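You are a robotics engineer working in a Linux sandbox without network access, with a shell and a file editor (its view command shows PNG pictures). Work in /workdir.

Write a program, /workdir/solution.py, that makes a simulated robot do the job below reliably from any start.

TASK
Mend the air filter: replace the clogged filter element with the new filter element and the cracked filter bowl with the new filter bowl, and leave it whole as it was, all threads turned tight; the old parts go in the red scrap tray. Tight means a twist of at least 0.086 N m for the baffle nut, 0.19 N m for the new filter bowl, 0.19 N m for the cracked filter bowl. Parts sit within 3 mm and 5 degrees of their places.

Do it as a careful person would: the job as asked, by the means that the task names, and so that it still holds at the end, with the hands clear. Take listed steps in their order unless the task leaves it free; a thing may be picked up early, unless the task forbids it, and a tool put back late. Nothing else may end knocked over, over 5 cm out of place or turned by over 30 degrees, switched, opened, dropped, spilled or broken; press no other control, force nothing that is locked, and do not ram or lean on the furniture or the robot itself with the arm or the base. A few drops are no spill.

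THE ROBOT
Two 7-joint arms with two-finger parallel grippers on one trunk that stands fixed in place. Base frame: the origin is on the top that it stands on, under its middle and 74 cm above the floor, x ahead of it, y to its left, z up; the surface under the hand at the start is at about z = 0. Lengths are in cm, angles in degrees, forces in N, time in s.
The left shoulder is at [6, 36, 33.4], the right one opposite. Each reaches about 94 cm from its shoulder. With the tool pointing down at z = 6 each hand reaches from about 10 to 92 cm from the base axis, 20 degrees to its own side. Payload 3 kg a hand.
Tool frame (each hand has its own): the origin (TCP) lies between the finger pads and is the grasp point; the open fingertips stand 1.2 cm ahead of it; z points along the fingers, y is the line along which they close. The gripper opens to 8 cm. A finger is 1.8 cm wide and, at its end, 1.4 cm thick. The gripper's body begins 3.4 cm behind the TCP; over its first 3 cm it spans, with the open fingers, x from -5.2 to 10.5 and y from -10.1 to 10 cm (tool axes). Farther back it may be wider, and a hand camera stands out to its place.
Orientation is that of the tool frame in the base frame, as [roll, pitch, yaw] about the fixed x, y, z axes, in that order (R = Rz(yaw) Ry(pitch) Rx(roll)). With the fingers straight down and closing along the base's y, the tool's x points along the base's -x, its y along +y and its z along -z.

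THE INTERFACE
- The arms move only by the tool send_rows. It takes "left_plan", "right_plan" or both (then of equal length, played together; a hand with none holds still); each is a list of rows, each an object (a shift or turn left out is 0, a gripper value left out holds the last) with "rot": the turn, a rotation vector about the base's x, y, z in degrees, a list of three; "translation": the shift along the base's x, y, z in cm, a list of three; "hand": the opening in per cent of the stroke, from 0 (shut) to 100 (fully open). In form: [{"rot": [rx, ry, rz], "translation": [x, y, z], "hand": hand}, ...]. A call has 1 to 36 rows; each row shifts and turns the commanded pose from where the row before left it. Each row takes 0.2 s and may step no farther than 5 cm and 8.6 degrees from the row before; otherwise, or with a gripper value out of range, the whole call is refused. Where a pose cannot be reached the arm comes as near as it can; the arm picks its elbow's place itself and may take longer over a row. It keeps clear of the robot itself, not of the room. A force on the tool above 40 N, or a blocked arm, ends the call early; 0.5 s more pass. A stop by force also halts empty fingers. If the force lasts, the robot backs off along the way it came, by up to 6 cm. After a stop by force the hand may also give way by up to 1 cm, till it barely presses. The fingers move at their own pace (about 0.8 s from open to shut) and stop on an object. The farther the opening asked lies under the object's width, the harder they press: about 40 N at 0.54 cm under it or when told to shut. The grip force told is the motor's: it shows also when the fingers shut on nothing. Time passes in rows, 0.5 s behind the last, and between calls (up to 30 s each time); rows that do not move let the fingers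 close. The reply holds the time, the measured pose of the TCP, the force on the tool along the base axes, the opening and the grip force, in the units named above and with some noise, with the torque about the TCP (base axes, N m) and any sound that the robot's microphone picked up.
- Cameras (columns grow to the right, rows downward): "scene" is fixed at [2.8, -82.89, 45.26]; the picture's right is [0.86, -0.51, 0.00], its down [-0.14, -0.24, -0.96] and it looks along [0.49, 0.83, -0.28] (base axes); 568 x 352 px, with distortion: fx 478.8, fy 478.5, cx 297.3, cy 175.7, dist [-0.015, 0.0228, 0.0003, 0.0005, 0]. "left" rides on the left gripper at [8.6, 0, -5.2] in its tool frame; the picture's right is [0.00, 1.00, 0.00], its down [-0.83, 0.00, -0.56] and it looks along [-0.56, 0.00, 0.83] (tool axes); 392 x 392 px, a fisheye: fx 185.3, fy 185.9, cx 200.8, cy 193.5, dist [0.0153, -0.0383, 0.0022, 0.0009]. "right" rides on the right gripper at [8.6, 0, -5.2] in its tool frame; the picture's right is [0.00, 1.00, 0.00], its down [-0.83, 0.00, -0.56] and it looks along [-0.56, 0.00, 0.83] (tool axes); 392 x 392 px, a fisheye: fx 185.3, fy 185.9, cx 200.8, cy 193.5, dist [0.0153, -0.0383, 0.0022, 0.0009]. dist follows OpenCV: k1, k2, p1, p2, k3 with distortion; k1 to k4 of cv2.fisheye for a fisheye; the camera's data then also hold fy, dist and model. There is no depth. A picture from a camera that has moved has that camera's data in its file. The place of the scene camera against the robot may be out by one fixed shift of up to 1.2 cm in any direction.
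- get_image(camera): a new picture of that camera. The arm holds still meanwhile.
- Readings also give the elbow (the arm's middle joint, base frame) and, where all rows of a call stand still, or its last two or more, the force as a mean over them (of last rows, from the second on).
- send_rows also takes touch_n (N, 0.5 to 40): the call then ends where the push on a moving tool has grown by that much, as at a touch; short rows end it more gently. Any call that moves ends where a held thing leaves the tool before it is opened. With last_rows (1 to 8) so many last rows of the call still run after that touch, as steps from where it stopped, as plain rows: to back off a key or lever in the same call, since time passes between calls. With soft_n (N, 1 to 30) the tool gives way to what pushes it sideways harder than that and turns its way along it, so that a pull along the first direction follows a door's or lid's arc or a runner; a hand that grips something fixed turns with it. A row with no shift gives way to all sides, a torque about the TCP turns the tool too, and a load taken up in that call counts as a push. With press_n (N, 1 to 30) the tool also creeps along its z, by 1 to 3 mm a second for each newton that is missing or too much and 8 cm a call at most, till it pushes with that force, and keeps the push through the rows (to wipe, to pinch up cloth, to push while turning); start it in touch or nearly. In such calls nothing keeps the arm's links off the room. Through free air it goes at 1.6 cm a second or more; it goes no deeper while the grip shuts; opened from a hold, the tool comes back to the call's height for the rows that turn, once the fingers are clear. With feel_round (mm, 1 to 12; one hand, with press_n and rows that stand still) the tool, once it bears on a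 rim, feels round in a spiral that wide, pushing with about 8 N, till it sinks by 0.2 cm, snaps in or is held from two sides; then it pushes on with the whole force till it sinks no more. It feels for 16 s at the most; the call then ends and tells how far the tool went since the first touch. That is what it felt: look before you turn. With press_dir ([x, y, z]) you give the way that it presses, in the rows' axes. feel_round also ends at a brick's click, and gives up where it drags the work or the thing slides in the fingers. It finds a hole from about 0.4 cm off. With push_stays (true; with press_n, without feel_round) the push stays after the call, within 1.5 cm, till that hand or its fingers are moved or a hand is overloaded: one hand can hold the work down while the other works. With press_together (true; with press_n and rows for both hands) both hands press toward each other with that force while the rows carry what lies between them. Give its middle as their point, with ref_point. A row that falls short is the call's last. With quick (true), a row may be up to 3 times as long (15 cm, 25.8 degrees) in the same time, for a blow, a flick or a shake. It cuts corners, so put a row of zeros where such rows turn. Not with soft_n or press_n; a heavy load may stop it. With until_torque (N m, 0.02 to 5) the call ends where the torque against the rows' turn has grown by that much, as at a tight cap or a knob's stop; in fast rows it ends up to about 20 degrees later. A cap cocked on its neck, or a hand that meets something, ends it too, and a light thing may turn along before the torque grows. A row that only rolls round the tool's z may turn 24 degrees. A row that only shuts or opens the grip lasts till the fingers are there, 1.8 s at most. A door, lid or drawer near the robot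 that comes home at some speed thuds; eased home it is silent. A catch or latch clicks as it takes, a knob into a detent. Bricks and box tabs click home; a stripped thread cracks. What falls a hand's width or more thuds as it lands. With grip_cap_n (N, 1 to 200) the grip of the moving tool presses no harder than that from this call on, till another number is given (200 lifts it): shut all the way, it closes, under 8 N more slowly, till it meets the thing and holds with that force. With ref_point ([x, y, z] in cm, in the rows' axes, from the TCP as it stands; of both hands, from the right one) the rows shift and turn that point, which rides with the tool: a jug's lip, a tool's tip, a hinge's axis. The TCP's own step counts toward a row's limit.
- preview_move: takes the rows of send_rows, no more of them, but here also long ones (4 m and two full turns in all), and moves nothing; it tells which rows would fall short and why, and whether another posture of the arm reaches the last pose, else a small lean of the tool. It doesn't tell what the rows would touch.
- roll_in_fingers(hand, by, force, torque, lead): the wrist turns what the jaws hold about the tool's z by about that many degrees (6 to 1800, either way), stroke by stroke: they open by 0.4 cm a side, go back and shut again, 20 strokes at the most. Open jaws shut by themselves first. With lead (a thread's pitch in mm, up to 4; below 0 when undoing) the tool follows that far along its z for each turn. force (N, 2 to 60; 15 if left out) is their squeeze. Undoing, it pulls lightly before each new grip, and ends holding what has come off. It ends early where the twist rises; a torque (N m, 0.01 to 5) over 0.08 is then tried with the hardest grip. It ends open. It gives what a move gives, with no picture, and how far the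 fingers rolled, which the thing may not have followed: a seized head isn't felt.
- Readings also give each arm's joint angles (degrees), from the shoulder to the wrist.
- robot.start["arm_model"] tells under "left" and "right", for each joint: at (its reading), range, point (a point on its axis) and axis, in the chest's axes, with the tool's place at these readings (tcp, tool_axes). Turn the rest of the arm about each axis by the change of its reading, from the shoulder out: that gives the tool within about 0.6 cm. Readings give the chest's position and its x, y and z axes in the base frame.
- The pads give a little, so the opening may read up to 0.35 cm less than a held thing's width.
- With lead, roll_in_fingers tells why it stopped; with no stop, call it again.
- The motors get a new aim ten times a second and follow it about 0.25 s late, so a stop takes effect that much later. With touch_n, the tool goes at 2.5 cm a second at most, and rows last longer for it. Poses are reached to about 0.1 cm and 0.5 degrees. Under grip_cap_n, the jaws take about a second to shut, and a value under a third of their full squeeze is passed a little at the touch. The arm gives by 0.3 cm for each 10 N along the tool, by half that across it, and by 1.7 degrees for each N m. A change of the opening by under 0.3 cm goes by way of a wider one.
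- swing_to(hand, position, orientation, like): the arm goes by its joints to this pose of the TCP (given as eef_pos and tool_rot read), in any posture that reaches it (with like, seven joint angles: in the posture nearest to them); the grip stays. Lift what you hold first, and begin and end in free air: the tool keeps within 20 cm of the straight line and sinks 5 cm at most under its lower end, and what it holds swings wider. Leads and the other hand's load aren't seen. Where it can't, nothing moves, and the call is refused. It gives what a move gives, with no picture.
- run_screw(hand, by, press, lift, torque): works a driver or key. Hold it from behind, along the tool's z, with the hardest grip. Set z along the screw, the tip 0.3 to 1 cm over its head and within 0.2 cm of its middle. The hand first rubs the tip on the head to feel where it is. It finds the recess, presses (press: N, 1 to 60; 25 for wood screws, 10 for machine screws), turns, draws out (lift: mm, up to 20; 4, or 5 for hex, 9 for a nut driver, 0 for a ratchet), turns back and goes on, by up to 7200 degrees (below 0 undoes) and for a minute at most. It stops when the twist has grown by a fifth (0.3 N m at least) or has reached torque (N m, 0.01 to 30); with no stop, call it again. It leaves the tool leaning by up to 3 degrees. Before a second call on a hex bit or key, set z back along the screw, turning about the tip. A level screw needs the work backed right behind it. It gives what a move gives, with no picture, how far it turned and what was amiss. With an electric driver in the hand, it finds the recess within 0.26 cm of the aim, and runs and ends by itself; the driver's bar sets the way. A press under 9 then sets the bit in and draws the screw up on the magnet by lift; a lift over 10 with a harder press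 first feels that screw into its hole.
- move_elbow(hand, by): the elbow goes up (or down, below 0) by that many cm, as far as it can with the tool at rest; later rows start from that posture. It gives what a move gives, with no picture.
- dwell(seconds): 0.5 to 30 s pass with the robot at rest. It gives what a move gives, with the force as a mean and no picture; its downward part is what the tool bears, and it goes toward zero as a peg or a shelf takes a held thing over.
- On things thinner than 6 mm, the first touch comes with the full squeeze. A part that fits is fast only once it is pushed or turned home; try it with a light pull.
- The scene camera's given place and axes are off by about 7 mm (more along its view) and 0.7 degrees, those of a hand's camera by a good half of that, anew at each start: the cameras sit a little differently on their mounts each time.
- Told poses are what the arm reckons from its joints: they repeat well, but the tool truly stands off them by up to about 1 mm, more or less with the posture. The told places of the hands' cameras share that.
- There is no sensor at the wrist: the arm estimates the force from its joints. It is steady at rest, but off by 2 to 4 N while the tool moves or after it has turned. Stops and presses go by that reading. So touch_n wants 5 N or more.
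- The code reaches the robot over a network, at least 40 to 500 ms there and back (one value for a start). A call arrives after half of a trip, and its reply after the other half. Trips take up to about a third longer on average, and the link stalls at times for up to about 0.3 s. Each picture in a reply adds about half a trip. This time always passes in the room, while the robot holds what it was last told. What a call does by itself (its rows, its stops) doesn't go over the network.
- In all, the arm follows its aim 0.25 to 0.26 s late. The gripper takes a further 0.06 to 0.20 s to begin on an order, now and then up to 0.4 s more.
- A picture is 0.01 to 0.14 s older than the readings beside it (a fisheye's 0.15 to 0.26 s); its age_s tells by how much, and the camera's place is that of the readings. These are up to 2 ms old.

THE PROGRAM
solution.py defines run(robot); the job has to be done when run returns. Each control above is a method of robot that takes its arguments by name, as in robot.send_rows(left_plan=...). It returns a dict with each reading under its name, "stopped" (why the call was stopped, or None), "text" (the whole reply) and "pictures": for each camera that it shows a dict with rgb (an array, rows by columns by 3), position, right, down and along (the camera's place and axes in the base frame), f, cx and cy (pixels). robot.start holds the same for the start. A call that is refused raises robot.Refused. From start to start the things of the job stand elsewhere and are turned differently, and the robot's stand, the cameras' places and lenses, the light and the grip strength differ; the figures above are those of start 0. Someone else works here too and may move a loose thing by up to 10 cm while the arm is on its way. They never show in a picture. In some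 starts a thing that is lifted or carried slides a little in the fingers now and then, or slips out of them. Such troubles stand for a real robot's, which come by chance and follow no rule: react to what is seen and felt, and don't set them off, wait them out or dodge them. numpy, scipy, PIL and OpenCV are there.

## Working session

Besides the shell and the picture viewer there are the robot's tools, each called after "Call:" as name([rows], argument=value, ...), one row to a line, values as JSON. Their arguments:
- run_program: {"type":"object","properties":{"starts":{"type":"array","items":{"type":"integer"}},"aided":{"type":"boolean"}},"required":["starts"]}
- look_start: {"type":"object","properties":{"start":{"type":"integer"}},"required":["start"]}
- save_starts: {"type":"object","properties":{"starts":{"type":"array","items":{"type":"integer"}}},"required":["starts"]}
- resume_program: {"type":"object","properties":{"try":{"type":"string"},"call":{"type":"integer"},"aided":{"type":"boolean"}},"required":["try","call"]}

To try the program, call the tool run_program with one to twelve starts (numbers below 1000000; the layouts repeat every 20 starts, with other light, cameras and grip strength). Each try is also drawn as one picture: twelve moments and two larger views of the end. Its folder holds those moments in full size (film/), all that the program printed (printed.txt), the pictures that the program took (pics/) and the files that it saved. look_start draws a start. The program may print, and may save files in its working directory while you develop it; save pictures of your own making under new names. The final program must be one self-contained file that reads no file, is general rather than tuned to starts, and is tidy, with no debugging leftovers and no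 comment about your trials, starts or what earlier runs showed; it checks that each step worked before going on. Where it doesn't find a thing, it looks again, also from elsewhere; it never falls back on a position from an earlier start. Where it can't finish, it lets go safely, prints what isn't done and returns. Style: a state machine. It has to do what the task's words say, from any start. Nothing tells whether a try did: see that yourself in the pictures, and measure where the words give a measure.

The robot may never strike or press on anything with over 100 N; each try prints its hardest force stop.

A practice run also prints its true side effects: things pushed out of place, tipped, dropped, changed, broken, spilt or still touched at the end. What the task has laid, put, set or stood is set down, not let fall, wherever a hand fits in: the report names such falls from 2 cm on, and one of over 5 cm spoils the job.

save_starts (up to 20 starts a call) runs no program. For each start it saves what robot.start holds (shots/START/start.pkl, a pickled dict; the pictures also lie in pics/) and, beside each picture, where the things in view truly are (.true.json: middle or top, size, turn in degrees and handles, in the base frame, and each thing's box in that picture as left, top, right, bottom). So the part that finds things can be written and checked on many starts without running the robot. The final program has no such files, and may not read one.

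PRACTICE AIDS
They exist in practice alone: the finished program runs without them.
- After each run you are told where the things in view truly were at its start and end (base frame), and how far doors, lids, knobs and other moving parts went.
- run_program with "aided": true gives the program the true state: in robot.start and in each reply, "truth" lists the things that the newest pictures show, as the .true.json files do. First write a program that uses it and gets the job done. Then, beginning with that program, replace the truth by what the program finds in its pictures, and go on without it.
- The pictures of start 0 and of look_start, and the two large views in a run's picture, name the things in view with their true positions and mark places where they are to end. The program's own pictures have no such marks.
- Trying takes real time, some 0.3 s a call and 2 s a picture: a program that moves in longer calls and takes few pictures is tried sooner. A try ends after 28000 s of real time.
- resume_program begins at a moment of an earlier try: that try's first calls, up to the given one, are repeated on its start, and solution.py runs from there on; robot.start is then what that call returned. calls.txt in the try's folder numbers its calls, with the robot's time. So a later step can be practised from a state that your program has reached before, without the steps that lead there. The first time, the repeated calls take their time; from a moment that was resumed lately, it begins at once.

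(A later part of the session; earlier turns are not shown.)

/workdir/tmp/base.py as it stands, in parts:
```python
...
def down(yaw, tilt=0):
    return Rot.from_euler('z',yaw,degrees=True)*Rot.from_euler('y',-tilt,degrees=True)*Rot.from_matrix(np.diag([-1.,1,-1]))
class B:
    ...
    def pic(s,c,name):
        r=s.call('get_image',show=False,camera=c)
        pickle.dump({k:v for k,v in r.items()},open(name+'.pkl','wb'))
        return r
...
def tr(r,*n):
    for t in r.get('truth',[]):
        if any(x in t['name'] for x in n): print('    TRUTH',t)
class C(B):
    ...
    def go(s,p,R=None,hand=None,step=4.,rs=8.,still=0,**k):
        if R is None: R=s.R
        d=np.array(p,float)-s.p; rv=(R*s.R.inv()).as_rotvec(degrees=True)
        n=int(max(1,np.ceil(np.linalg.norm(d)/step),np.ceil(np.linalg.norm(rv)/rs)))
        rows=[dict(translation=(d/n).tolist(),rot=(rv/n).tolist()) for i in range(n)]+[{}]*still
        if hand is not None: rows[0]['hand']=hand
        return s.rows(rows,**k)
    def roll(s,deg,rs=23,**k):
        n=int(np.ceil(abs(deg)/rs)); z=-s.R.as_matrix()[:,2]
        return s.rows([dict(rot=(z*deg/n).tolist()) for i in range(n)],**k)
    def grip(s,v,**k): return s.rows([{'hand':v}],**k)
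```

View /workdir/tmp/b.png

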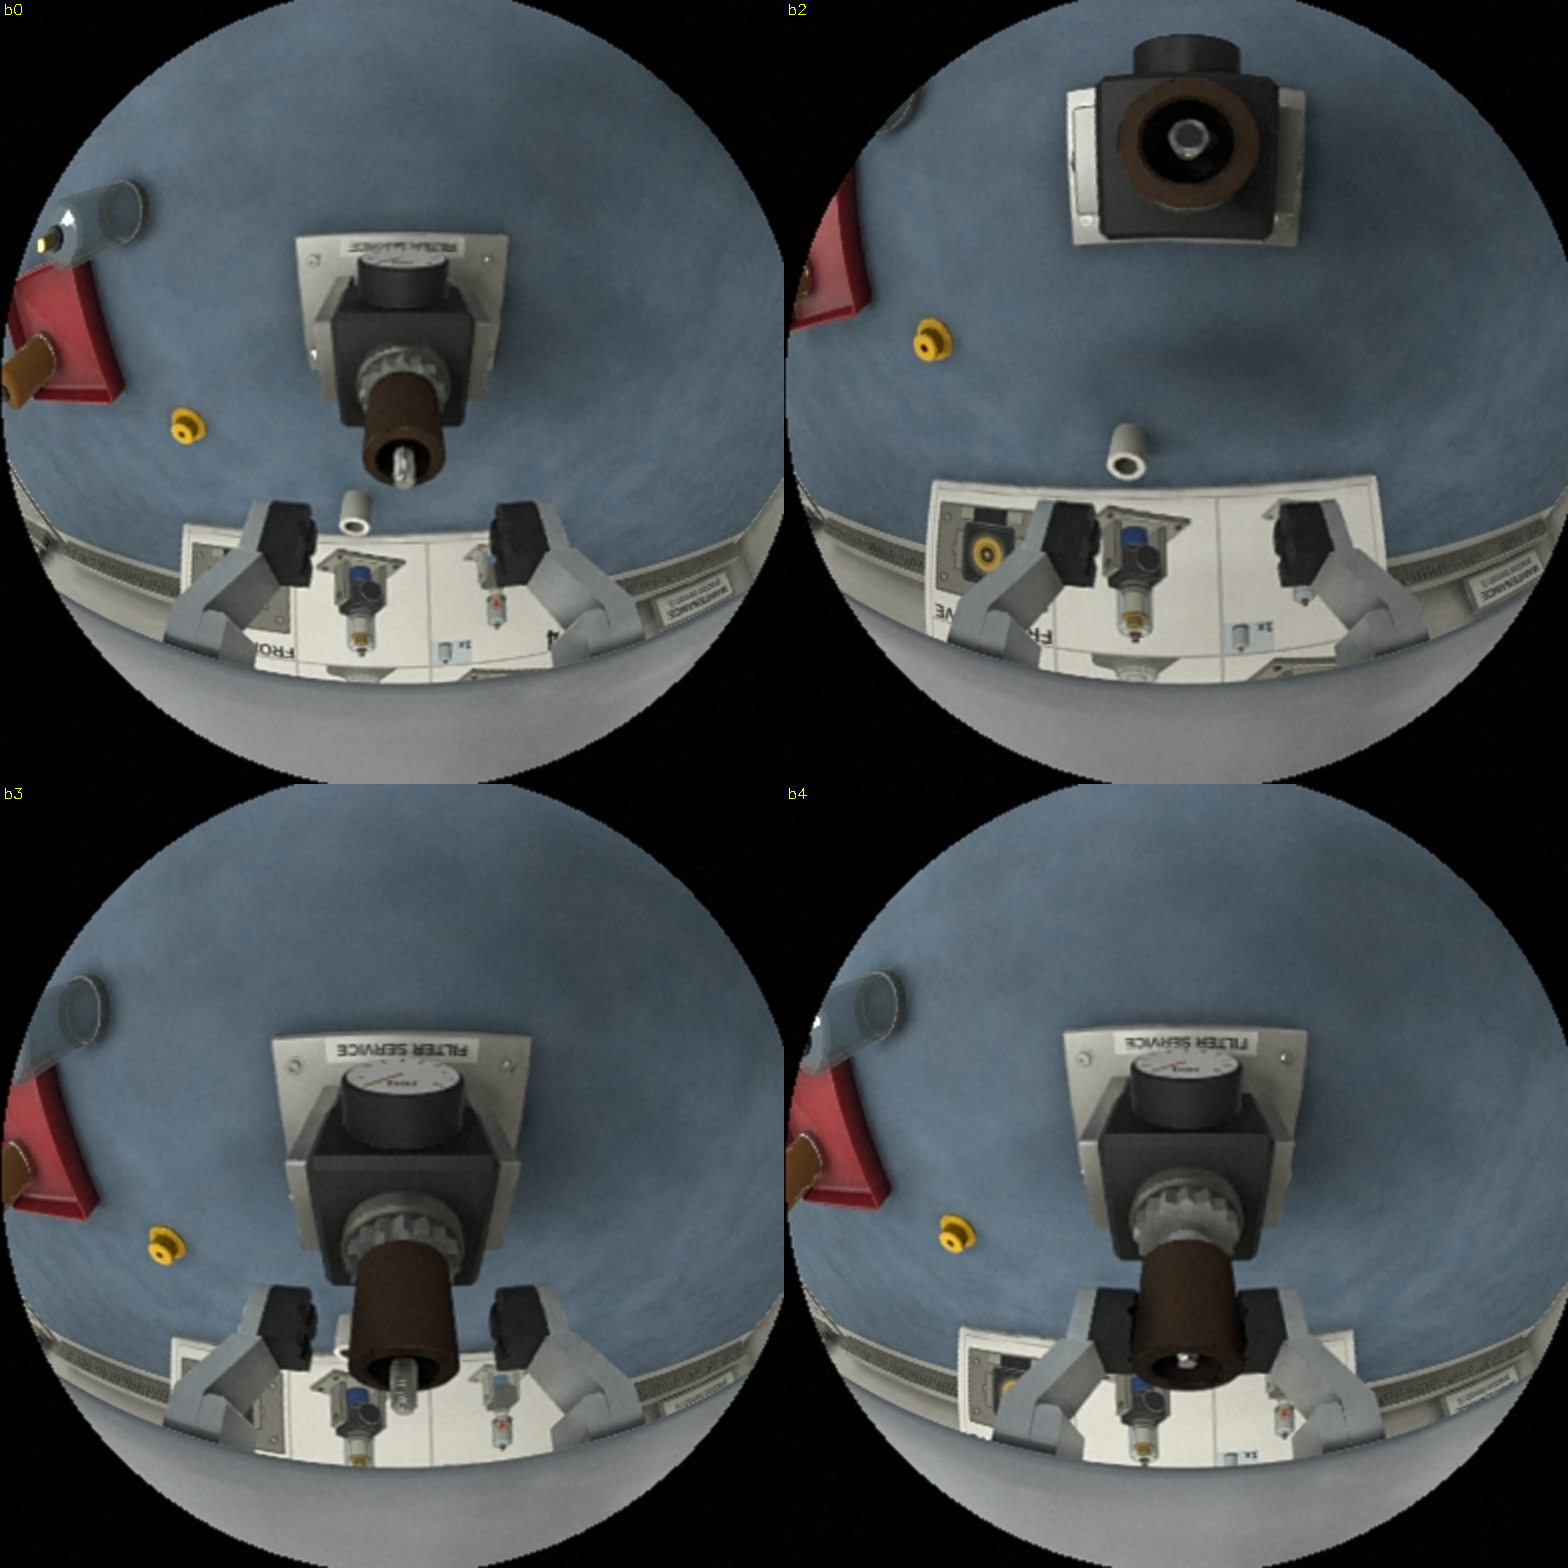

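View /workdir/tmp/a.png

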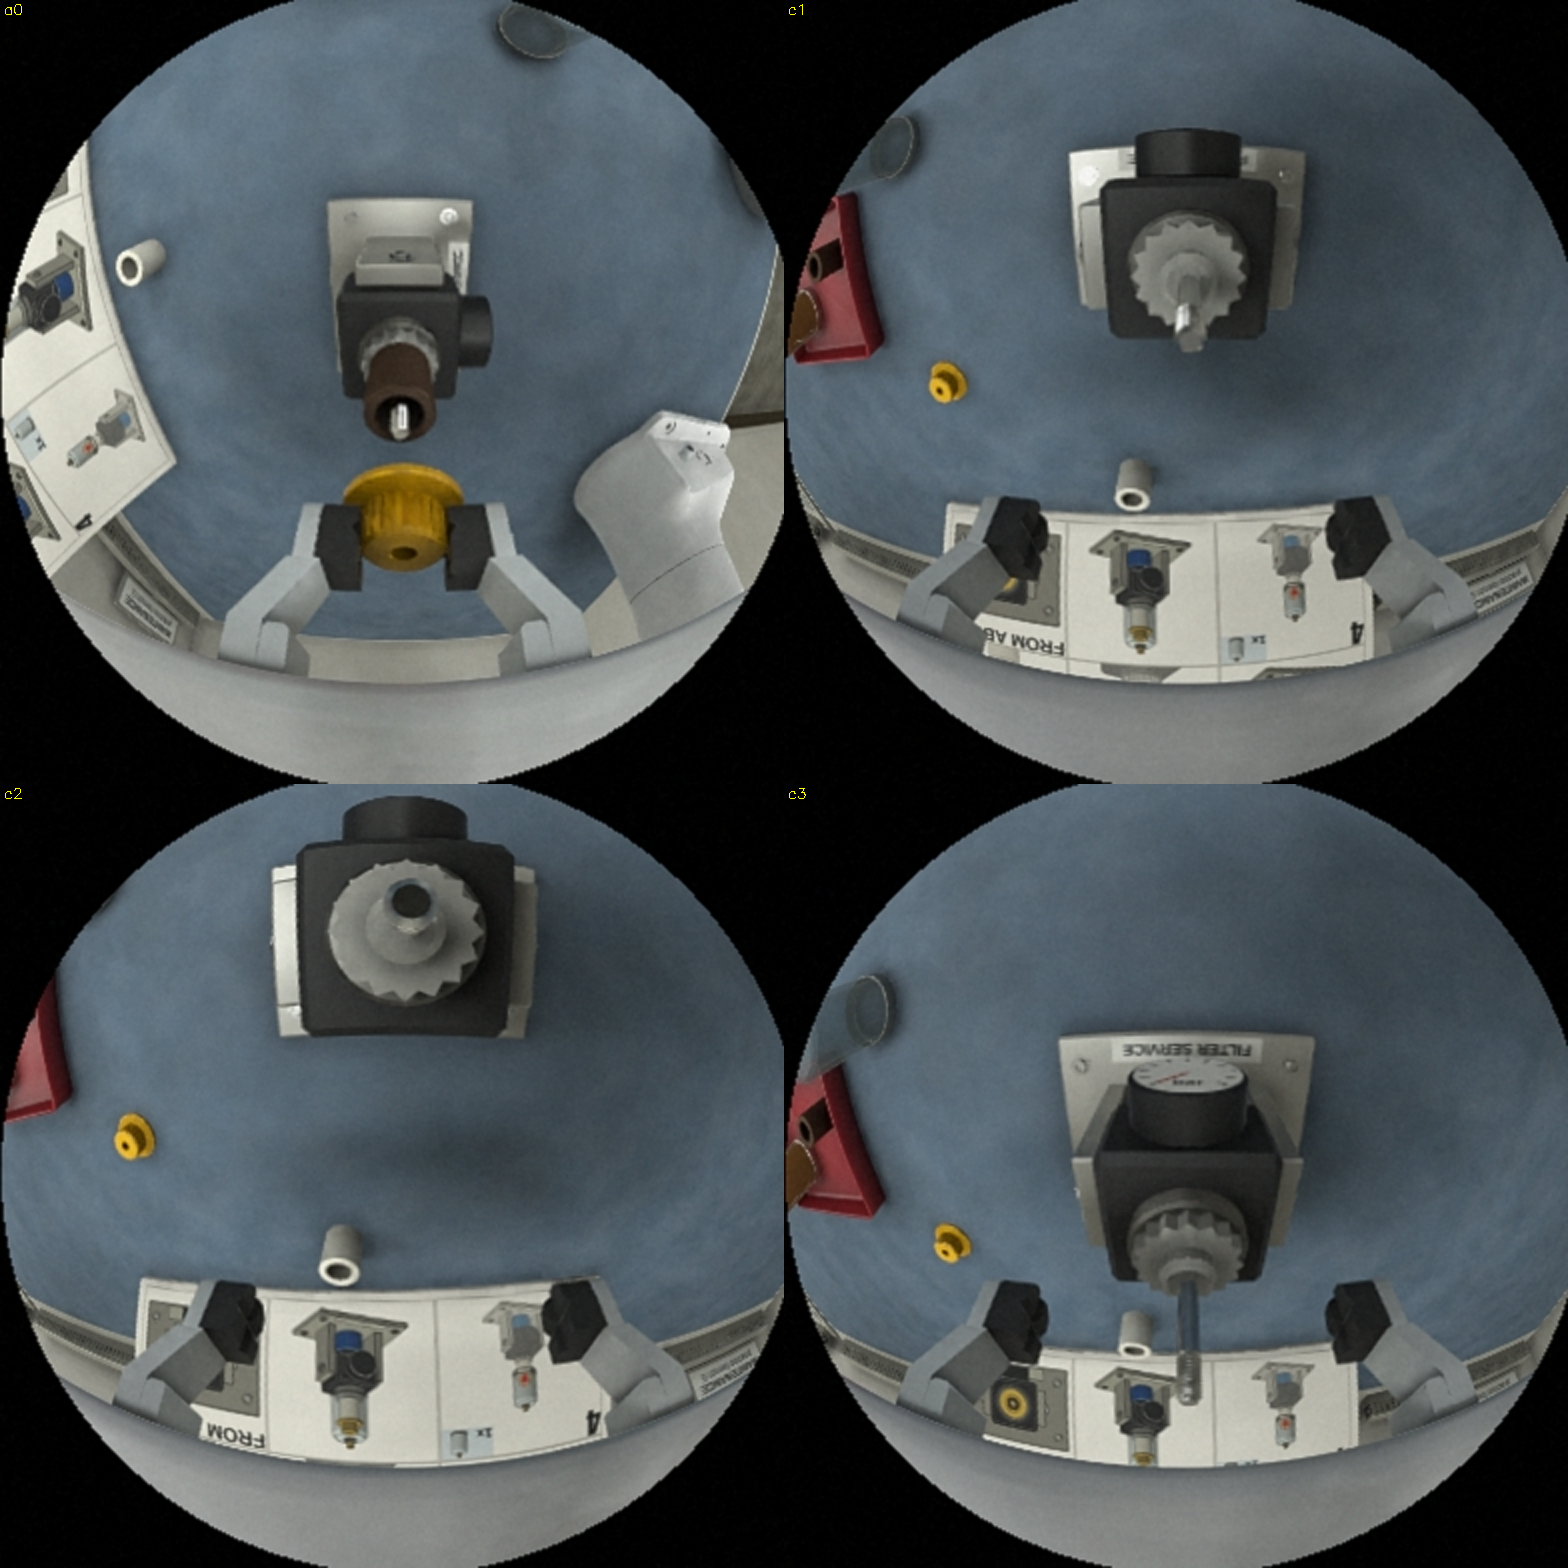

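```bash
cd /workdir; cat tmp/base.py > solution.py; cat >> solution.py <<'E'
def run(robot):
    b=C(robot)
    b.p=np.array([32,16,20.]); b.R=down(0)
    b.go([50.5,12.1,20],hand=60); b.go([50.5,12.1,7]); b.pic('left','a0'); b.go([50.5,12.1,2.4],step=2); b.pic('left','a1')
    b.grip(0,grip_cap_n=15); b.go([50.5,12.1,20]); r=b.pic('left','a2'); tr(r,'new filter el')
    b.go([32,16,20]); b.go([32,16,17.5]); b.pic('left','a3'); b.go([32,16,14],step=1); r=b.pic('left','a4');tr(r,'new filter el')
    b.go([32,16,12.3],step=.2,touch_n=5); r=b.pic('left','a5');tr(r,'new filter el')
    b.grip(60); b.go([32,16,20]); r=b.pic('left','a6');tr(r,'new filter el')
    b.go([42,-2,20]); b.go([42,-2,6]); b.pic('left','b0'); b.go([42,-2,1.7],step=1.5); b.grip(0,grip_cap_n=20); b.pic('left','b1')
    b.go([42,-2,20]); b.go([32,16,20],down(90)); b.go([32,16,17]); r=b.pic('left','b2'); tr(r,'nut')
    b.go([32,16,15.3],step=.15,touch_n=5); r=b.pic('left','b3'); tr(r,'nut')
    for i in range(18):
        b.go([32,16,b.last['left_eef_pos'][2]-.15])
        b.roll(-180)
        r=b.pic('left','v%d'%i); tr(r,'nut')
        if i<3:
            z0=b.last['left_eef_pos'][2]; b.go([32,16,z0+.25],still=2); print('DZ',b.last['left_eef_pos'][2]-z0); b.go([32,16,z0])
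        b.grip(45)
        b.roll(180)
        b.grip(0,grip_cap_n=6)
E
```

```text
(no output)
```

Call:
resume_program(try="007_start0", call=207, aided=true)

```text
start 0: the program ran to its end; ended at 542 s after 144 calls; force stops 1, the hardest at 40 N; side effects: fr baffle is still touched; picture: runs/008_start0/film.png
truly, at the start (base frame, cm): new filter element middle [50.5, 12.1, 1.6], turned 72.0 degrees; new filter bowl middle [23.9, -2.9, 4.3], turned 43.0 degrees; cracked filter bowl middle [32.0, 16.0, 13.3], turned -90.0 degrees; red scrap tray top [32.0, -15.0, 0.4], turned -90.0 degrees; leaflet middle [65.7, 12.3, 13.3], turned -88.0 degrees
truly, at the end (base frame, cm): new filter element middle [32.0, 16.0, 12.0], turned 72.0 degrees; baffle nut middle [32.0, 16.0, 14.4], turned -130.0 degrees; new filter bowl middle [23.9, -2.9, 4.3], turned 43.0 degrees; clogged filter element middle [30.0, -10.9, 2.0], turned 180.0 degrees; cracked filter bowl middle [33.9, -18.0, 4.7], turned -87.0 degrees; red scrap tray top [32.0, -15.0, 0.4], turned -90.0 degrees; leaflet middle [65.7, 12.3, 13.3], turned -88.0 degrees; red scrap tray middle [32.0, -15.0, 1.3], turned -90.0 degrees
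}
         err [-0.01  0.01 -0.02] [0. 0. 0.] [8.8, -16.0, 34.6, 168.6, 21.0, 25.9, 93.7]
>> send_rows {} real 1.5 pics []
    532.9 [32.0, 15.96, 13.93] [-179.9, -0.4, -48.3] F [1.9, -1.2, -1.4] T [0.23, 0.35, -0.21] w 3.9 2.8 None {'left hand out of reach, approached as far as the arm can': "row 3 (row 3: the arm would meet the robot's body; short by 0.0 cm and 6.0 degrees)", 'stops so far': '1, the hardest at 40 N'}
         err [ 0.01 -0.01 -0.01] [   0.5   -0.5 -118.7] [-31.8, -67.3, 85.3, 162.2, 78.6, 69.5, 118.7]
>> send_rows {'grip_cap_n': 6} real 1.9 pics []
    534.8 [32.02, 15.98, 13.93] [-179.9, -0.4, -48.3] F [2.3, -0.4, 0.6] T [0.21, 0.38, -0.2] w 3.23 7.7 None {'stops so far': '1, the hardest at 40 N'}
         err [ 0.03  0.01 -0.01] [   0.5   -0.5 -118.7] [-31.9, -67.2, 85.3, 162.2, 78.6, 69.5, 118.6]
>> send_rows {} real 1.2 pics []
    535.5 [32.02, 15.98, 13.93] [-179.9, -0.4, -48.3] F [2.1, -0.6, 3.6] T [0.29, 0.45, -0.18] w 3.23 8.7 None {'stops so far': '1, the hardest at 40 N'}
         err [ 0.02 -0.02  0.15] [   0.5   -0.5 -118.7] [-31.9, -67.2, 85.2, 162.2, 78.6, 69.5, 118.6]
>> send_rows {} real 2.3 pics []
    537.7 [32.02, 15.98, 13.77] [-179.7, 0.2, 131.5] F [-0.2, -2.3, -2.3] T [0.0, 0.07, 0.15] w 3.26 6.5 None {'stops so far': '1, the hardest at 40 N'}
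         err [ 0.02 -0.02 -0.01] [  -0.    -0.4 -118.9] [-29.3, -47.6, 81.5, 163.2, 68.1, 52.2, -56.8]
>> get_image {'camera': 'left'} real 1.0 pics ['left']
    TRUTH {'name': 'baffle nut', 'centre': [32.0, 16.0, 14.4], 'size': [3.3, 3.3, 1.6], 'yaw': -130.0, 'tilt': 0, 'foot_top_z': [13.6, 15.2]}
>> send_rows {} real 1.1 pics []
    539.1 [32.03, 16.0, 13.76] [-179.8, 0.2, 131.6] F [0.7, -0.3, -3.0] T [-0.11, 0.13, 0.2] w 3.52 0.1 None {'stops so far': '1, the hardest at 40 N'}
         err [ 0.03  0.   -0.02] [ 1.000e-01 -4.000e-01 -1.188e+02] [-29.3, -47.7, 81.5, 163.3, 68.1, 52.2, -56.7]
>> send_rows {} real 2.0 pics []
    541.2 [31.99, 15.93, 13.75] [180.0, -0.3, -47.7] F [2.8, -1.8, 0.6] T [0.39, 0.31, -0.16] w 3.52 0.2 None {'stops so far': '1, the hardest at 40 N'}
         err [-0.01 -0.07 -0.03] [   0.3   -0.4 -118.1] [-32.0, -67.5, 85.7, 162.1, 78.9, 69.7, 119.2]
>> send_rows {'grip_cap_n': 6} real 1.6 pics []
    542.2 [32.03, 15.97, 13.76] [-179.9, -0.3, -48.1] F [5.7, 1.8, -0.8] T [0.11, 0.36, -0.05] w 3.26 5.4 None {'stops so far': '1, the hardest at 40 N'}
         err [ 0.03 -0.03 -0.02] [   0.4   -0.4 -118.5] [-32.1, -67.4, 85.6, 162.1, 78.9, 69.6, 118.7]
```

```bash
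cd /workdir; R=runs/008_start0; grep -v '^>>' $R/printed.txt | cut -c1-175 | head -190 | sed 's/None {}//; s/.size.: \[[^]]*\]//'
```

```text
    358.2 [50.58, 12.14, 19.95] [-179.8, -0.2, -179.8] F [-0.5, 0.7, 2.2] T [0.1, -0.07, -0.05] w 5.98 0.0 
         err [ 0.08  0.04 -0.05] [-0.2  0.2  0.2] [10.2, 4.2, 17.9, 135.2, -1.5, 40.9, 29.4]
    360.1 [50.55, 12.08, 6.96] [-180.0, 0.1, -179.8] F [-0.8, 0.7, 1.8] T [0.0, -0.09, -0.09] w 4.99 0.1 
         err [ 0.05 -0.02 -0.04] [ 0.  -0.1  0.2] [13.9, 22.1, 12.8, 135.5, -12.1, 23.4, 37.1]
    361.5 [50.57, 12.06, 2.4] [-180.0, 0.1, -179.8] F [1.3, -0.7, 2.0] T [0.01, 0.23, -0.03] w 4.77 0.0 
         err [ 0.07 -0.04 -0.  ] [ 0.  -0.1  0.2] [16.4, 29.1, 9.6, 133.6, -15.1, 18.2, 39.4]
    363.9 [50.56, 12.07, 2.39] [-179.9, 0.1, -179.8] F [1.3, -0.7, 1.6] T [-0.01, 0.26, 0.01] w 2.56 11.9 
         err [ 0.06 -0.03 -0.01] [-0.1 -0.1  0.2] [16.5, 29.1, 9.6, 133.6, -15.1, 18.1, 39.4]
    365.5 [50.54, 12.09, 20.01] [-179.9, -0.1, -179.8] F [1.8, -1.8, 0.2] T [0.28, 0.2, -0.12] w 2.56 12.1 
         err [ 0.04 -0.01  0.01] [-0.1  0.1  0.2] [10.7, 4.1, 17.5, 135.2, -1.7, 40.9, 29.6]
    TRUTH {'name': 'new filter element', 'centre': [50.5, 12.1, 19.2], , 'yaw': 72.0, 'tilt': 0, 'foot_top_z': [17.6, 20.8]}
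    367.7 [32.02, 15.99, 19.97] [-179.9, 0.1, -179.8] F [0.9, 0.2, 3.3] T [0.01, 0.23, -0.06] w 2.56 12.2 
         err [ 0.02 -0.01 -0.03] [-0.1 -0.1  0.2] [20.4, -27.4, 20.2, 167.0, 14.4, 39.7, 27.6]
    369.1 [32.05, 15.96, 17.5] [-180.0, 0.0, -179.8] F [1.4, -0.5, 1.1] T [0.14, -0.07, -0.1] w 2.56 12.1 
         err [ 0.05 -0.04  0.  ] [-0.  -0.   0.2] [19.9, -22.5, 21.1, 167.9, 14.3, 34.0, 27.9]
    370.7 [32.03, 15.99, 13.97] [-179.8, 0.2, -179.8] F [2.7, -1.5, 0.8] T [0.33, 0.15, -0.07] w 2.56 12.3 
         err [ 0.03 -0.01 -0.03] [-0.2 -0.2  0.2] [18.7, -14.8, 22.5, 169.0, 13.4, 25.1, 28.7]
    TRUTH {'name': 'new filter element', 'centre': [32.0, 16.0, 13.2], , 'yaw': 72.0, 'tilt': 0, 'foot_top_z': [11.6, 14.8]}
    372.6 [32.03, 15.99, 13.08] [-179.9, 0.2, -179.7] F [-1.7, 0.8, -0.6] T [-0.18, -0.07, 0.07] w 2.56 11.9 stopped in row 6 (left hand): the force on the tool changed by as 
         err [ 0.03 -0.01  0.78] [-0.1 -0.2  0.3] [18.2, -12.6, 23.0, 169.0, 12.6, 22.9, 29.2]
    TRUTH {'name': 'new filter element', 'centre': [32.0, 16.0, 12.3], , 'yaw': 72.0, 'tilt': 0, 'foot_top_z': [10.7, 13.9]}
    373.7 [32.03, 15.99, 13.07] [-179.9, 0.2, -179.7] F [-1.6, 0.8, 0.5] T [-0.18, -0.04, 0.05] w 4.77 0.0 
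         err [ 0.    0.   -0.01] [0. 0. 0.] [18.2, -12.6, 23.0, 169.0, 12.6, 22.9, 29.2]
    374.7 [32.0, 15.94, 20.09] [-179.8, 0.3, -179.7] F [-1.6, 0.4, -0.2] T [-0.1, -0.09, 0.01] w 4.77 0.0 
         err [ 0.   -0.06  0.09] [-0.1 -0.1 -0. ] [20.5, -27.8, 20.2, 167.1, 14.6, 39.7, 27.6]
    TRUTH {'name': 'new filter element', 'centre': [32.0, 16.0, 12.0], , 'yaw': 72.0, 'tilt': 0, 'foot_top_z': [10.4, 13.6]}
    376.6 [42.02, -2.04, 20.06] [179.9, 0.0, -179.7] F [-3.7, 0.9, 0.1] T [-0.19, -0.28, 0.0] w 4.77 0.0 
         err [ 0.02 -0.04  0.06] [0.2 0.2 0. ] [17.4, 7.6, 29.2, 131.4, -5.6, 42.1, 50.9]
    377.9 [42.02, -2.08, 6.05] [-179.9, 0.1, -179.8] F [-2.1, 2.6, 4.3] T [-0.18, -0.05, 0.12] w 4.77 0.1 
         err [ 0.02 -0.08  0.05] [-0.   0.1 -0.1] [24.1, 26.6, 20.1, 131.1, -21.3, 25.1, 61.9]
    379.2 [42.02, -2.08, 1.76] [180.0, -0.1, -179.8] F [-3.4, 1.2, 0.3] T [-0.36, -0.24, 0.02] w 4.77 0.0 
         err [ 0.02 -0.08  0.06] [ 0.1  0.3 -0.1] [27.3, 32.8, 16.1, 129.0, -24.7, 21.0, 64.4]
    381.2 [41.97, -2.06, 1.71] [180.0, -0.1, -179.9] F [-2.3, 2.2, -0.7] T [-0.44, -0.12, 0.02] w 2.14 19.5 
         err [-0.03 -0.06  0.01] [ 0.1  0.3 -0.2] [27.4, 32.9, 16.1, 129.1, -24.8, 20.9, 64.4]
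    383.0 [42.02, -2.03, 20.06] [180.0, -0.1, -179.8] F [-1.7, 1.1, -0.8] T [0.0, -0.18, -0.04] w 2.14 19.7 
         err [ 0.02 -0.03  0.06] [ 0.1  0.3 -0.1] [18.0, 7.5, 28.6, 131.5, -5.3, 42.1, 50.5]
    386.0 [32.05, 16.01, 20.09] [179.9, -0.3, -90.0] F [-0.1, 0.7, 2.0] T [0.08, 0.23, -0.17] w 2.14 19.0 
         err [0.05 0.01 0.09] [-0.3  0.1 -0. ] [11.8, -29.3, 30.0, 166.5, 22.2, 41.5, 111.6]
    386.7 [32.07, 15.98, 17.06] [179.9, -0.3, -90.1] F [-3.4, 1.0, 2.5] T [-0.13, -0.23, 0.03] w 2.14 19.5 
         err [ 0.07 -0.02  0.06] [-0.3  0.1 -0.1] [6.4, -24.3, 37.3, 167.4, 26.2, 35.1, 109.1]
    TRUTH {'name': 'baffle nut', 'centre': [32.0, 16.0, 16.2], , 'yaw': 84.0, 'tilt': 0, 'foot_top_z': [15.4, 17.0]}
    389.0 [32.07, 15.93, 16.19] [179.9, -0.3, -90.1] F [2.4, -0.5, 2.2] T [0.24, 0.15, -0.11] w 2.14 19.7 stopped in row 8 (left hand): the force on the tool changed by as muc
         err [ 0.07 -0.07  0.89] [-0.3  0.1 -0.1] [5.9, -22.2, 38.0, 167.6, 26.0, 32.8, 109.4]
    TRUTH {'name': 'baffle nut', 'centre': [32.0, 15.9, 15.3], , 'yaw': 84.0, 'tilt': 0, 'foot_top_z': [14.5, 16.1]}
    389.9 [31.98, 16.0, 16.08] [179.9, -0.3, -90.1] F [3.1, -2.2, 2.3] T [0.36, 0.21, -0.11] w 2.14 19.6 
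         err [-0.02  0.    0.04] [0. 0. 0.] [6.0, -22.2, 38.0, 167.8, 26.1, 32.6, 109.3]
    392.1 [31.99, 16.06, 16.04] [-179.7, 0.3, 90.4] F [-0.7, 0.3, -3.8] T [-0.19, -0.1, 0.09] w 2.14 19.6 
         err [-0.01  0.06 -0.  ] [-0.   0.2  0.5] [35.1, -18.6, 2.7, 168.8, 2.7, 29.8, -54.1]
    TRUTH {'name': 'baffle nut', 'centre': [32.0, 16.0, 15.1], , 'yaw': -95.0, 'tilt': 1, 'foot_top_z': [14.3, 15.9]}
    393.3 [32.0, 16.06, 16.34] [-179.7, 0.3, 90.0] F [0.7, -0.2, -5.4] T [-0.16, 0.21, 0.11] w 2.14 19.6 
         err [0.   0.06 0.05] [0.  0.2 0.1] [35.2, -19.2, 2.7, 168.7, 2.6, 30.5, -54.6]
DZ 0.3000000000000007
    394.1 [32.01, 16.05, 16.06] [-179.7, 0.3, 90.0] F [-0.1, 0.0, -2.8] T [-0.27, 0.15, 0.12] w 2.14 19.9 
         err [0.01 0.05 0.02] [0.  0.2 0.1] [35.2, -18.6, 2.7, 168.7, 2.6, 29.9, -54.6]
    395.1 [32.01, 16.05, 16.06] [-179.7, 0.3, 90.0] F [0.6, -1.0, -2.3] T [-0.15, 0.22, 0.11] w 3.65 0.1 
         err [0.01 0.05 0.02] [0.  0.2 0.1] [35.2, -18.6, 2.7, 168.8, 2.6, 29.9, -54.6]
    397.2 [32.01, 16.01, 16.06] [-179.9, -0.5, -89.6] F [1.5, -2.0, -0.7] T [0.43, 0.3, -0.1] w 3.65 0.0 
         err [0.01 0.01 0.02] [-0.2 -0.2  0.5] [6.1, -22.2, 38.0, 168.0, 26.4, 32.2, 109.6]
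    399.0 [32.0, 16.0, 16.05] [-179.8, -0.5, -89.8] F [2.1, -2.1, 0.3] T [0.36, 0.43, -0.13] w 2.18 5.3 
         err [0.   0.   0.01] [-0.2 -0.3  0.3] [6.2, -22.2, 37.9, 168.0, 26.4, 32.1, 109.4]
    399.8 [32.0, 16.0, 16.04] [-179.8, -0.5, -89.8] F [1.0, -1.5, 2.8] T [0.36, 0.46, -0.12] w 2.18 5.0 
         err [0.   0.   0.14] [-0.2 -0.3  0.3] [6.2, -22.2, 37.9, 168.0, 26.4, 32.1, 109.4]
    401.9 [32.01, 16.03, 15.97] [-179.6, 0.3, 89.4] F [-0.2, 1.3, 0.5] T [-0.26, 0.06, 0.28] w 2.18 5.3 
         err [0.01 0.03 0.07] [ 0.   0.3 -0.5] [35.2, -18.4, 2.7, 168.7, 2.7, 29.8, -55.2]
    TRUTH {'name': 'baffle nut', 'centre': [32.0, 16.0, 14.9], , 'yaw': 84.0, 'tilt': 0, 'foot_top_z': [14.1, 15.7]}
    403.2 [32.01, 16.04, 16.01] [-179.6, 0.3, 89.8] F [3.2, -1.8, -7.8] T [-0.16, 0.14, 0.22] w 2.18 5.2 
         err [ 0.01  0.04 -0.21] [ 0.   0.3 -0.1] [35.1, -18.4, 2.8, 168.7, 2.7, 29.9, -54.8]
DZ 0.040000000000000924
    404.0 [32.01, 16.04, 16.01] [-179.6, 0.3, 89.9] F [0.6, 0.4, -2.9] T [-0.18, 0.13, 0.24] w 2.18 5.7 
         err [0.01 0.04 0.04] [ 0.   0.3 -0. ] [35.1, -18.4, 2.8, 168.7, 2.7, 29.9, -54.7]
    405.1 [32.0, 16.05, 16.0] [-179.6, 0.3, 89.9] F [0.1, 0.7, -2.6] T [-0.22, 0.05, 0.2] w 3.58 0.1 
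         err [0.   0.05 0.03] [ 0.   0.3 -0. ] [35.1, -18.4, 2.8, 168.7, 2.7, 29.9, -54.7]
    407.3 [32.0, 16.04, 16.05] [-179.9, -0.4, -89.6] F [2.2, -2.3, -0.8] T [0.38, 0.3, 0.06] w 3.58 0.1 
         err [0.   0.04 0.08] [-0.1 -0.2  0.5] [6.0, -22.2, 38.0, 168.0, 26.4, 32.2, 109.6]
    409.8 [32.0, 16.03, 16.02] [-179.8, -0.5, -89.9] F [2.1, -0.8, -0.4] T [0.2, 0.27, 0.01] w 2.18 8.2 
         err [0.   0.03 0.05] [-0.2 -0.3  0.2] [6.1, -22.1, 37.9, 168.0, 26.4, 32.0, 109.4]
    410.5 [32.01, 16.03, 16.02] [-179.9, -0.5, -89.9] F [1.2, -0.4, 3.7] T [0.25, 0.34, -0.02] w 2.18 8.2 
         err [0.01 0.03 0.15] [-0.2 -0.2  0.2] [6.1, -22.1, 37.9, 168.0, 26.3, 32.1, 109.3]
    412.7 [32.0, 16.01, 15.94] [-179.7, 0.3, 89.8] F [2.4, 0.0, 0.5] T [-0.23, 0.23, 0.19] w 2.18 8.2 
         err [0.   0.01 0.07] [ 0.   0.2 -0.1] [35.0, -18.3, 2.9, 168.7, 2.7, 29.6, -54.8]
    TRUTH {'name': 'baffle nut', 'centre': [32.0, 16.0, 14.9], , 'yaw': -96.0, 'tilt': 0, 'foot_top_z': [14.1, 15.7]}
    414.0 [32.0, 16.01, 15.94] [-179.6, 0.3, 89.8] F [5.1, -2.1, -8.0] T [-0.22, 0.25, 0.14] w 2.18 8.0 
         err [ 0.    0.01 -0.25] [ 0.   0.3 -0.1] [35.0, -18.3, 2.9, 168.7, 2.7, 29.7, -54.8]
DZ 0.0
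    414.7 [32.0, 16.01, 15.94] [-179.6, 0.3, 90.0] F [1.5, -0.2, -2.4] T [-0.19, 0.1, 0.15] w 2.18 8.4 
         err [0.   0.01 0.  ] [0.  0.3 0.1] [35.0, -18.3, 2.9, 168.7, 2.8, 29.7, -54.7]
    415.7 [31.99, 16.01, 15.93] [-179.6, 0.3, 90.0] F [0.7, -1.1, -2.4] T [-0.09, 0.0, 0.19] w 3.65 0.0 
         err [-0.01  0.01 -0.01] [0.  0.3 0.1] [35.0, -18.3, 2.9, 168.7, 2.8, 29.7, -54.6]
    418.0 [32.0, 15.99, 15.94] [-179.9, -0.4, -89.8] F [2.2, -0.8, -0.4] T [0.3, 0.24, -0.06] w 3.65 0.0 
         err [ 0.   -0.01  0.  ] [-0.1 -0.2  0.3] [6.0, -21.9, 38.1, 168.0, 26.2, 31.9, 109.6]
    420.4 [31.99, 15.99, 15.92] [-179.9, -0.4, -89.9] F [1.7, -0.3, -0.7] T [0.23, 0.18, -0.07] w 2.18 8.4 
         err [-0.01 -0.01 -0.02] [-0.1 -0.2  0.2] [6.0, -21.8, 38.1, 168.0, 26.2, 31.9, 109.6]
    421.2 [31.99, 15.99, 15.92] [-179.9, -0.4, -89.9] F [0.6, 0.2, 3.4] T [0.26, 0.15, -0.1] w 2.18 7.6 
         err [-0.01 -0.01  0.15] [-0.1 -0.2  0.2] [6.0, -21.8, 38.1, 168.0, 26.1, 31.9, 109.6]
    423.5 [32.01, 16.04, 15.88] [-179.9, 0.2, 89.6] F [0.0, 0.7, 1.0] T [-0.17, 0.1, 0.33] w 2.18 8.5 
         err [0.01 0.04 0.11] [ 0.1 -0.  -0.3] [34.8, -18.2, 3.2, 168.9, 2.5, 29.3, -54.7]
    TRUTH {'name': 'baffle nut', 'centre': [32.0, 16.0, 14.8], , 'yaw': 83.0, 'tilt': 0, 'foot_top_z': [14.0, 15.6]}
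    424.6 [32.0, 16.04, 15.73] [-179.9, 0.2, 90.0] F [1.4, 0.1, -3.1] T [-0.21, 0.24, 0.32] w 3.65 0.0 
         err [ 0.    0.04 -0.04] [ 0.1 -0.   0.1] [34.8, -17.9, 3.2, 168.9, 2.6, 29.0, -54.4]
    426.7 [31.99, 15.98, 15.76] [-179.8, -0.3, -89.7] F [2.3, -2.0, 0.2] T [0.42, 0.23, -0.1] w 3.65 0.0 
         err [-0.01 -0.02 -0.01] [ 0.  -0.3  0.4] [5.9, -21.5, 38.3, 168.0, 26.1, 31.4, 109.9]
    428.5 [31.99, 15.98, 15.75] [-179.8, -0.4, -89.9] F [4.4, -1.6, -0.5] T [0.4, 0.41, -0.15] w 2.18 3.9 
         err [-0.01 -0.02 -0.02] [-0.1 -0.3  0.2] [5.9, -21.4, 38.2, 168.0, 26.1, 31.4, 109.7]
    429.2 [31.99, 15.98, 15.75] [-179.8, -0.3, -89.9] F [3.1, -0.6, 2.5] T [0.39, 0.43, -0.15] w 2.18 4.0 
         err [-0.01 -0.02  0.15] [-0.  -0.3  0.2] [5.9, -21.4, 38.2, 168.0, 26.0, 31.4, 109.8]
    431.4 [32.01, 16.05, 15.65] [-179.9, 0.2, 89.5] F [-1.4, 0.8, -0.9] T [-0.01, -0.15, 0.07] w 2.18 3.7 
         err [0.01 0.05 0.05] [ 0.1 -0.  -0.4] [34.7, -17.8, 3.3, 168.9, 2.6, 28.9, -54.9]
    TRUTH {'name': 'baffle nut', 'centre': [32.0, 16.0, 14.8], , 'yaw': -97.0, 'tilt': 0, 'foot_top_z': [14.0, 15.6]}
    432.5 [32.01, 16.03, 15.6] [-179.9, 0.2, 90.1] F [-1.2, 0.6, -2.8] T [0.03, -0.12, 0.07] w 3.58 0.0 
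         err [0.01 0.03 0.  ] [0.1 0.  0.2] [34.6, -17.7, 3.4, 168.9, 2.7, 28.7, -54.3]
    434.7 [32.02, 16.02, 15.61] [179.8, -0.1, -89.7] F [1.1, -1.7, 0.3] T [0.45, 0.23, 0.01] w 3.58 0.0 
         err [0.02 0.02 0.01] [0.2 0.1 0.4] [5.5, -21.0, 38.4, 167.9, 25.6, 31.5, 110.2]
    436.6 [32.03, 16.01, 15.6] [179.9, -0.1, -90.0] F [1.8, -1.2, -0.5] T [0.35, 0.27, -0.01] w 2.18 8.2 
         err [0.03 0.01 0.  ] [ 0.2 -0.   0.1] [5.6, -21.0, 38.3, 167.9, 25.6, 31.5, 109.8]
    437.4 [32.03, 16.01, 15.6] [179.9, -0.1, -90.0] F [0.1, -0.7, 3.3] T [0.39, 0.21, -0.03] w 2.18 8.3 
         err [0.03 0.01 0.15] [ 0.2 -0.   0.1] [5.6, -21.0, 38.4, 167.9, 25.6, 31.4, 109.9]
    439.6 [32.01, 16.0, 15.52] [-179.6, 0.4, 89.6] F [1.3, 1.5, -0.9] T [-0.01, 0.15, 0.15] w 2.18 8.0 
         err [0.01 0.   0.07] [-0.1  0.3 -0.3] [34.8, -17.4, 3.2, 168.8, 3.2, 28.7, -55.3]
    TRUTH {'name': 'baffle nut', 'centre': [32.0, 16.0, 14.7], , 'yaw': 83.0, 'tilt': 0, 'foot_top_z': [13.9, 15.5]}
    440.6 [32.01, 16.01, 15.44] [-179.6, 0.4, 89.8] F [-0.4, 0.3, -3.9] T [-0.16, -0.04, 0.21] w 3.58 0.0 
         err [ 0.01  0.01 -0.01] [-0.1  0.3 -0.1] [34.7, -17.2, 3.3, 168.8, 3.2, 28.4, -55.1]
    442.8 [32.01, 15.99, 15.51] [179.9, 0.0, -89.8] F [1.9, -0.4, -0.2] T [0.27, 0.4, -0.15] w 3.58 0.1 
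         err [ 0.01 -0.01  0.06] [0.3 0.  0.3] [5.6, -20.8, 38.4, 167.9, 25.3, 31.2, 110.4]
    444.5 [32.01, 15.99, 15.49] [179.9, -0.1, -90.1] F [1.2, -1.6, -0.5] T [0.29, 0.56, -0.1] w 2.18 7.4 
         err [ 0.01 -0.01  0.04] [ 0.2 -0.  -0. ] [5.7, -20.7, 38.3, 167.9, 25.3, 31.1, 110.1]
    445.3 [32.01, 15.99, 15.49] [180.0, 0.0, -90.1] F [0.2, 0.0, 3.3] T [0.26, 0.44, -0.1] w 2.18 7.7 
         err [ 0.01 -0.01  0.15] [ 0.3 -0.1  0. ] [5.7, -20.7, 38.4, 167.9, 25.3, 31.0, 110.1]
    447.5 [32.03, 16.03, 15.46] [-179.7, 0.1, 89.7] F [-0.1, 1.3, 0.2] T [-0.16, 0.01, 0.23] w 2.18 7.7 
         err [0.03 0.03 0.12] [ 0.2  0.2 -0.2] [34.6, -17.2, 3.5, 168.8, 2.7, 28.6, -54.7]
    TRUTH {'name': 'baffle nut', 'centre': [32.0, 16.0, 14.7], , 'yaw': -98.0, 'tilt': 0, 'foot_top_z': [13.9, 15.5]}
    448.7 [32.01, 16.04, 15.32] [-179.8, 0.1, 90.2] F [1.6, 0.7, -3.6] T [-0.28, 0.14, 0.25] w 3.58 0.1 
         err [ 0.01  0.04 -0.02] [0.2 0.1 0.3] [34.5, -17.0, 3.6, 168.9, 2.7, 28.3, -54.3]
    450.9 [32.02, 16.06, 15.32] [-179.9, -0.2, -89.5] F [1.6, -3.2, -0.8] T [0.53, 0.17, -0.01] w 3.58 0.0 
         err [ 0.02  0.06 -0.02] [ 0.1 -0.2  0.6] [5.8, -20.4, 38.3, 168.1, 25.4, 30.3, 110.6]
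    452.4 [32.0, 16.06, 15.31] [-179.9, -0.2, -90.0] F [1.3, -0.9, -0.6] T [0.24, 0.13, 0.03] w 3.23 7.8 
         err [ 0.    0.06 -0.03] [ 0.1 -0.2  0.1] [5.9, -20.4, 38.2, 168.2, 25.4, 30.3, 110.1]
    453.1 [31.99, 16.04, 15.23] [-179.9, -0.2, -90.0] F [0.7, 0.2, 3.1] T [0.22, 0.11, 0.05] w 3.23 8.7 
         err [-0.01  0.04  0.07] [ 0.1 -0.2  0.1] [5.8, -20.1, 38.2, 168.2, 25.3, 30.1, 110.2]
    455.3 [32.0, 16.03, 15.18] [-179.8, 0.0, 89.8] F [1.0, 0.1, -3.6] T [-0.04, -0.11, 0.28] w 3.23 7.4 
         err [0.   0.03 0.02] [ 0.3  0.1 -0.1] [34.4, -16.7, 3.7, 168.8, 2.6, 28.0, -54.5]
    TRUTH {'name': 'baffle nut', 'centre': [32.0, 16.0, 14.6], , 'yaw': 83.0, 'tilt': 0, 'foot_top_z': [13.8, 15.4]}
    456.7 [31.99, 16.03, 15.17] [-179.7, 0.1, 89.9] F [1.1, 0.2, -3.8] T [-0.21, 0.09, 0.16] w 4.1 0.1 
         err [-0.01  0.03  0.01] [ 0.2  0.2 -0. ] [34.4, -16.7, 3.7, 168.9, 2.8, 27.9, -54.6]
    459.4 [31.99, 16.06, 15.14] [-179.9, -0.2, -90.2] F [2.6, -0.8, -2.0] T [0.26, 0.36, 0.03] w 3.78 0.0 
         err [-0.01  0.06 -0.02] [ 0.1 -0.2 -0.1] [5.9, -19.9, 38.2, 168.2, 25.1, 29.8, 110.0]
    460.8 [31.99, 16.06, 15.13] [-179.8, -0.2, -90.2] F [3.9, -0.5, -1.1] T [0.21, 0.4, 0.03] w 3.26 5.4 
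         err [-0.01  0.06 -0.03] [ 0.1 -0.3 -0.1] [5.9, -19.9, 38.2, 168.2, 25.1, 29.8, 110.1]
    461.5 [32.0, 16.06, 15.12] [-179.9, -0.2, -90.2] F [2.0, 0.8, 2.9] T [0.15, 0.34, 0.04] w 3.26 5.6 
         err [0.   0.06 0.14] [ 0.1 -0.2 -0.1] [5.8, -19.8, 38.2, 168.2, 25.1, 29.8, 110.1]
    463.7 [32.0, 16.0, 15.03] [-179.6, 0.5, 89.1] F [2.3, 0.0, -0.3] T [-0.26, 0.15, 0.24] w 3.26 5.2 
         err [0.   0.   0.05] [-0.2  0.3 -0.8] [34.7, -16.3, 3.4, 168.9, 3.4, 27.5, -56.0]
    TRUTH {'name': 'baffle nut', 'centre': [32.0, 16.0, 14.6], , 'yaw': -97.0, 'tilt': 0, 'foot_top_z': [13.8, 15.4]}
    465.1 [31.97, 16.01, 14.98] [-179.6, 0.4, 89.8] F [0.9, 1.4, -3.2] T [-0.39, 0.02, 0.19] w 3.65 0.2 
         err [-0.03  0.01  0.  ] [-0.1  0.3 -0.1] [34.5, -16.3, 3.6, 169.0, 3.5, 27.4, -55.3]
    467.2 [31.98, 16.04, 14.96] [-179.8, -0.1, -89.7] F [1.3, -0.8, 0.4] T [0.19, 0.25, -0.04] w 3.65 0.1 
         err [-0.02  0.04 -0.02] [ 0.2 -0.3  0.4] [5.7, -19.5, 38.4, 168.3, 25.0, 29.4, 110.8]
    469.1 [32.0, 16.03, 14.96] [-179.8, -0.2, -89.9] F [2.9, -2.0, -0.2] T [0.39, 0.41, 0.0] w 3.23 8.0 
         err [ 0.    0.03 -0.02] [ 0.1 -0.3  0.2] [5.8, -19.5, 38.3, 168.3, 25.0, 29.3, 110.6]
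    469.9 [32.0, 16.02, 14.93] [-179.8, -0.2, -89.9] F [0.5, -0.9, 5.7] T [0.43, 0.38, 0.05] w 3.23 8.2 
         err [0.   0.02 0.12] [ 0.1 -0.3  0.2] [5.8, -19.4, 38.4, 168.3, 24.9, 29.2, 110.6]
    472.1 [32.02, 16.02, 14.89] [-179.7, 0.4, 89.6] F [-0.1, 2.9, 0.8] T [-0.3, 0.19, 0.24] w 3.23 8.6 
         err [0.02 0.02 0.08] [-0.1  0.2 -0.3] [34.4, -16.0, 3.7, 169.0, 3.4, 27.0, -55.4]
    TRUTH {'name': 'baffle nut', 'centre': [32.0, 16.0, 14.5], , 'yaw': 82.0, 'tilt': 0, 'foot_top_z': [13.7, 15.3]}
    473.5 [32.0, 16.0, 14.81] [-179.8, 0.4, 90.1] F [0.1, -1.3, -2.4] T [-0.05, 0.16, 0.16] w 3.65 0.1 
         err [0. 0. 0.] [-0.1  0.1  0.2] [34.3, -15.9, 3.9, 169.0, 3.4, 26.8, -54.9]
    475.6 [32.03, 16.05, 14.8] [-180.0, -0.2, -89.6] F [3.5, 0.2, 0.4] T [0.05, 0.47, -0.03] w 3.65 0.0 
         err [ 0.03  0.05 -0.01] [ 0.1 -0.1  0.5] [5.6, -18.9, 38.3, 168.2, 24.8, 29.0, 110.8]
    477.5 [32.01, 16.04, 14.8] [180.0, -0.2, -89.9] F [1.0, -0.5, -1.0] T [0.09, 0.24, -0.04] w 3.23 7.7 
         err [ 0.01  0.04 -0.01] [ 0.1 -0.1  0.2] [5.8, -18.9, 38.2, 168.2, 24.8, 29.0, 110.5]
    478.3 [32.01, 16.04, 14.8] [180.0, -0.2, -89.9] F [0.7, 0.8, 2.1] T [0.01, 0.32, -0.03] w 3.23 7.6 
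         err [0.01 0.04 0.15] [ 0.1 -0.1  0.2] [5.8, -18.9, 38.2, 168.2, 24.8, 28.9, 110.5]
    480.4 [32.01, 15.98, 14.71] [-179.6, 0.3, 89.6] F [-3.0, -0.7, 1.4] T [-0.12, -0.25, 0.33] w 3.23 8.2 
         err [ 0.01 -0.02  0.06] [ 0.   0.3 -0.3] [34.2, -15.6, 3.9, 168.9, 3.4, 26.9, -55.4]
    TRUTH {'name': 'baffle nut', 'centre': [32.0, 16.0, 14.5], , 'yaw': -98.0, 'tilt': 0, 'foot_top_z': [13.7, 15.3]}
    481.8 [31.99, 16.01, 14.59] [-179.5, 0.3, 89.9] F [-1.5, -0.3, -1.5] T [-0.17, -0.15, 0.24] w 3.78 0.1 
         err [-0.01  0.01 -0.06] [ 0.   0.4 -0. ] [34.2, -15.4, 4.0, 168.9, 3.4, 26.7, -55.2]
    484.0 [32.01, 16.07, 14.68] [-179.9, -0.3, -89.4] F [1.9, -4.3, -0.8] T [0.44, 0.15, -0.1] w 3.65 0.1 
         err [0.01 0.07 0.03] [ 0.  -0.2  0.7] [5.7, -18.7, 38.3, 168.4, 24.9, 28.5, 110.9]
    485.5 [32.01, 16.08, 14.68] [-179.9, -0.3, -90.2] F [1.1, -1.7, -2.2] T [0.16, 0.02, -0.05] w 3.23 7.1 
         err [0.01 0.08 0.03] [-0.  -0.2 -0.1] [5.9, -18.7, 38.1, 168.4, 24.8, 28.4, 110.2]
    486.3 [32.02, 16.08, 14.68] [-179.9, -0.3, -90.2] F [0.2, -0.4, 1.5] T [0.11, 0.07, -0.06] w 3.23 6.9 
         err [0.02 0.08 0.15] [-0.  -0.2 -0.1] [5.9, -18.6, 38.1, 168.4, 24.8, 28.4, 110.2]
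    488.5 [32.01, 15.98, 14.6] [-179.6, 0.3, 89.7] F [0.7, -0.1, -0.5] T [-0.22, 0.17, 0.15] w 3.23 7.3 
         err [ 0.01 -0.02  0.07] [ 0.   0.3 -0.2] [34.2, -15.3, 3.9, 168.9, 3.5, 26.6, -55.4]
    TRUTH {'name': 'baffle nut', 'centre': [32.0, 16.0, 14.4], , 'yaw': 83.0, 'tilt': 0, 'foot_top_z': [13.6, 15.2]}
    489.8 [32.01, 16.0, 14.53] [-179.6, 0.3, 90.2] F [-0.9, 0.7, -2.9] T [-0.27, -0.11, 0.13] w 3.65 0.1 
         err [0.01 0.   0.  ] [-0.   0.3  0.3] [34.1, -15.1, 4.0, 168.9, 3.5, 26.3, -55.0]
    492.0 [32.0, 15.98, 14.6] [180.0, -0.2, -89.8] F [3.9, -0.7, -1.1] T [0.21, 0.39, 0.09] w 3.65 0.1 
         err [ 0.   -0.02  0.07] [ 0.1 -0.1  0.3] [5.8, -18.4, 38.1, 168.2, 24.4, 28.5, 111.0]
    494.0 [31.99, 16.0, 14.55] [-180.0, -0.2, -90.0] F [2.8, 0.5, -1.1] T [0.0, 0.27, 0.03] w 3.26 7.9 
```

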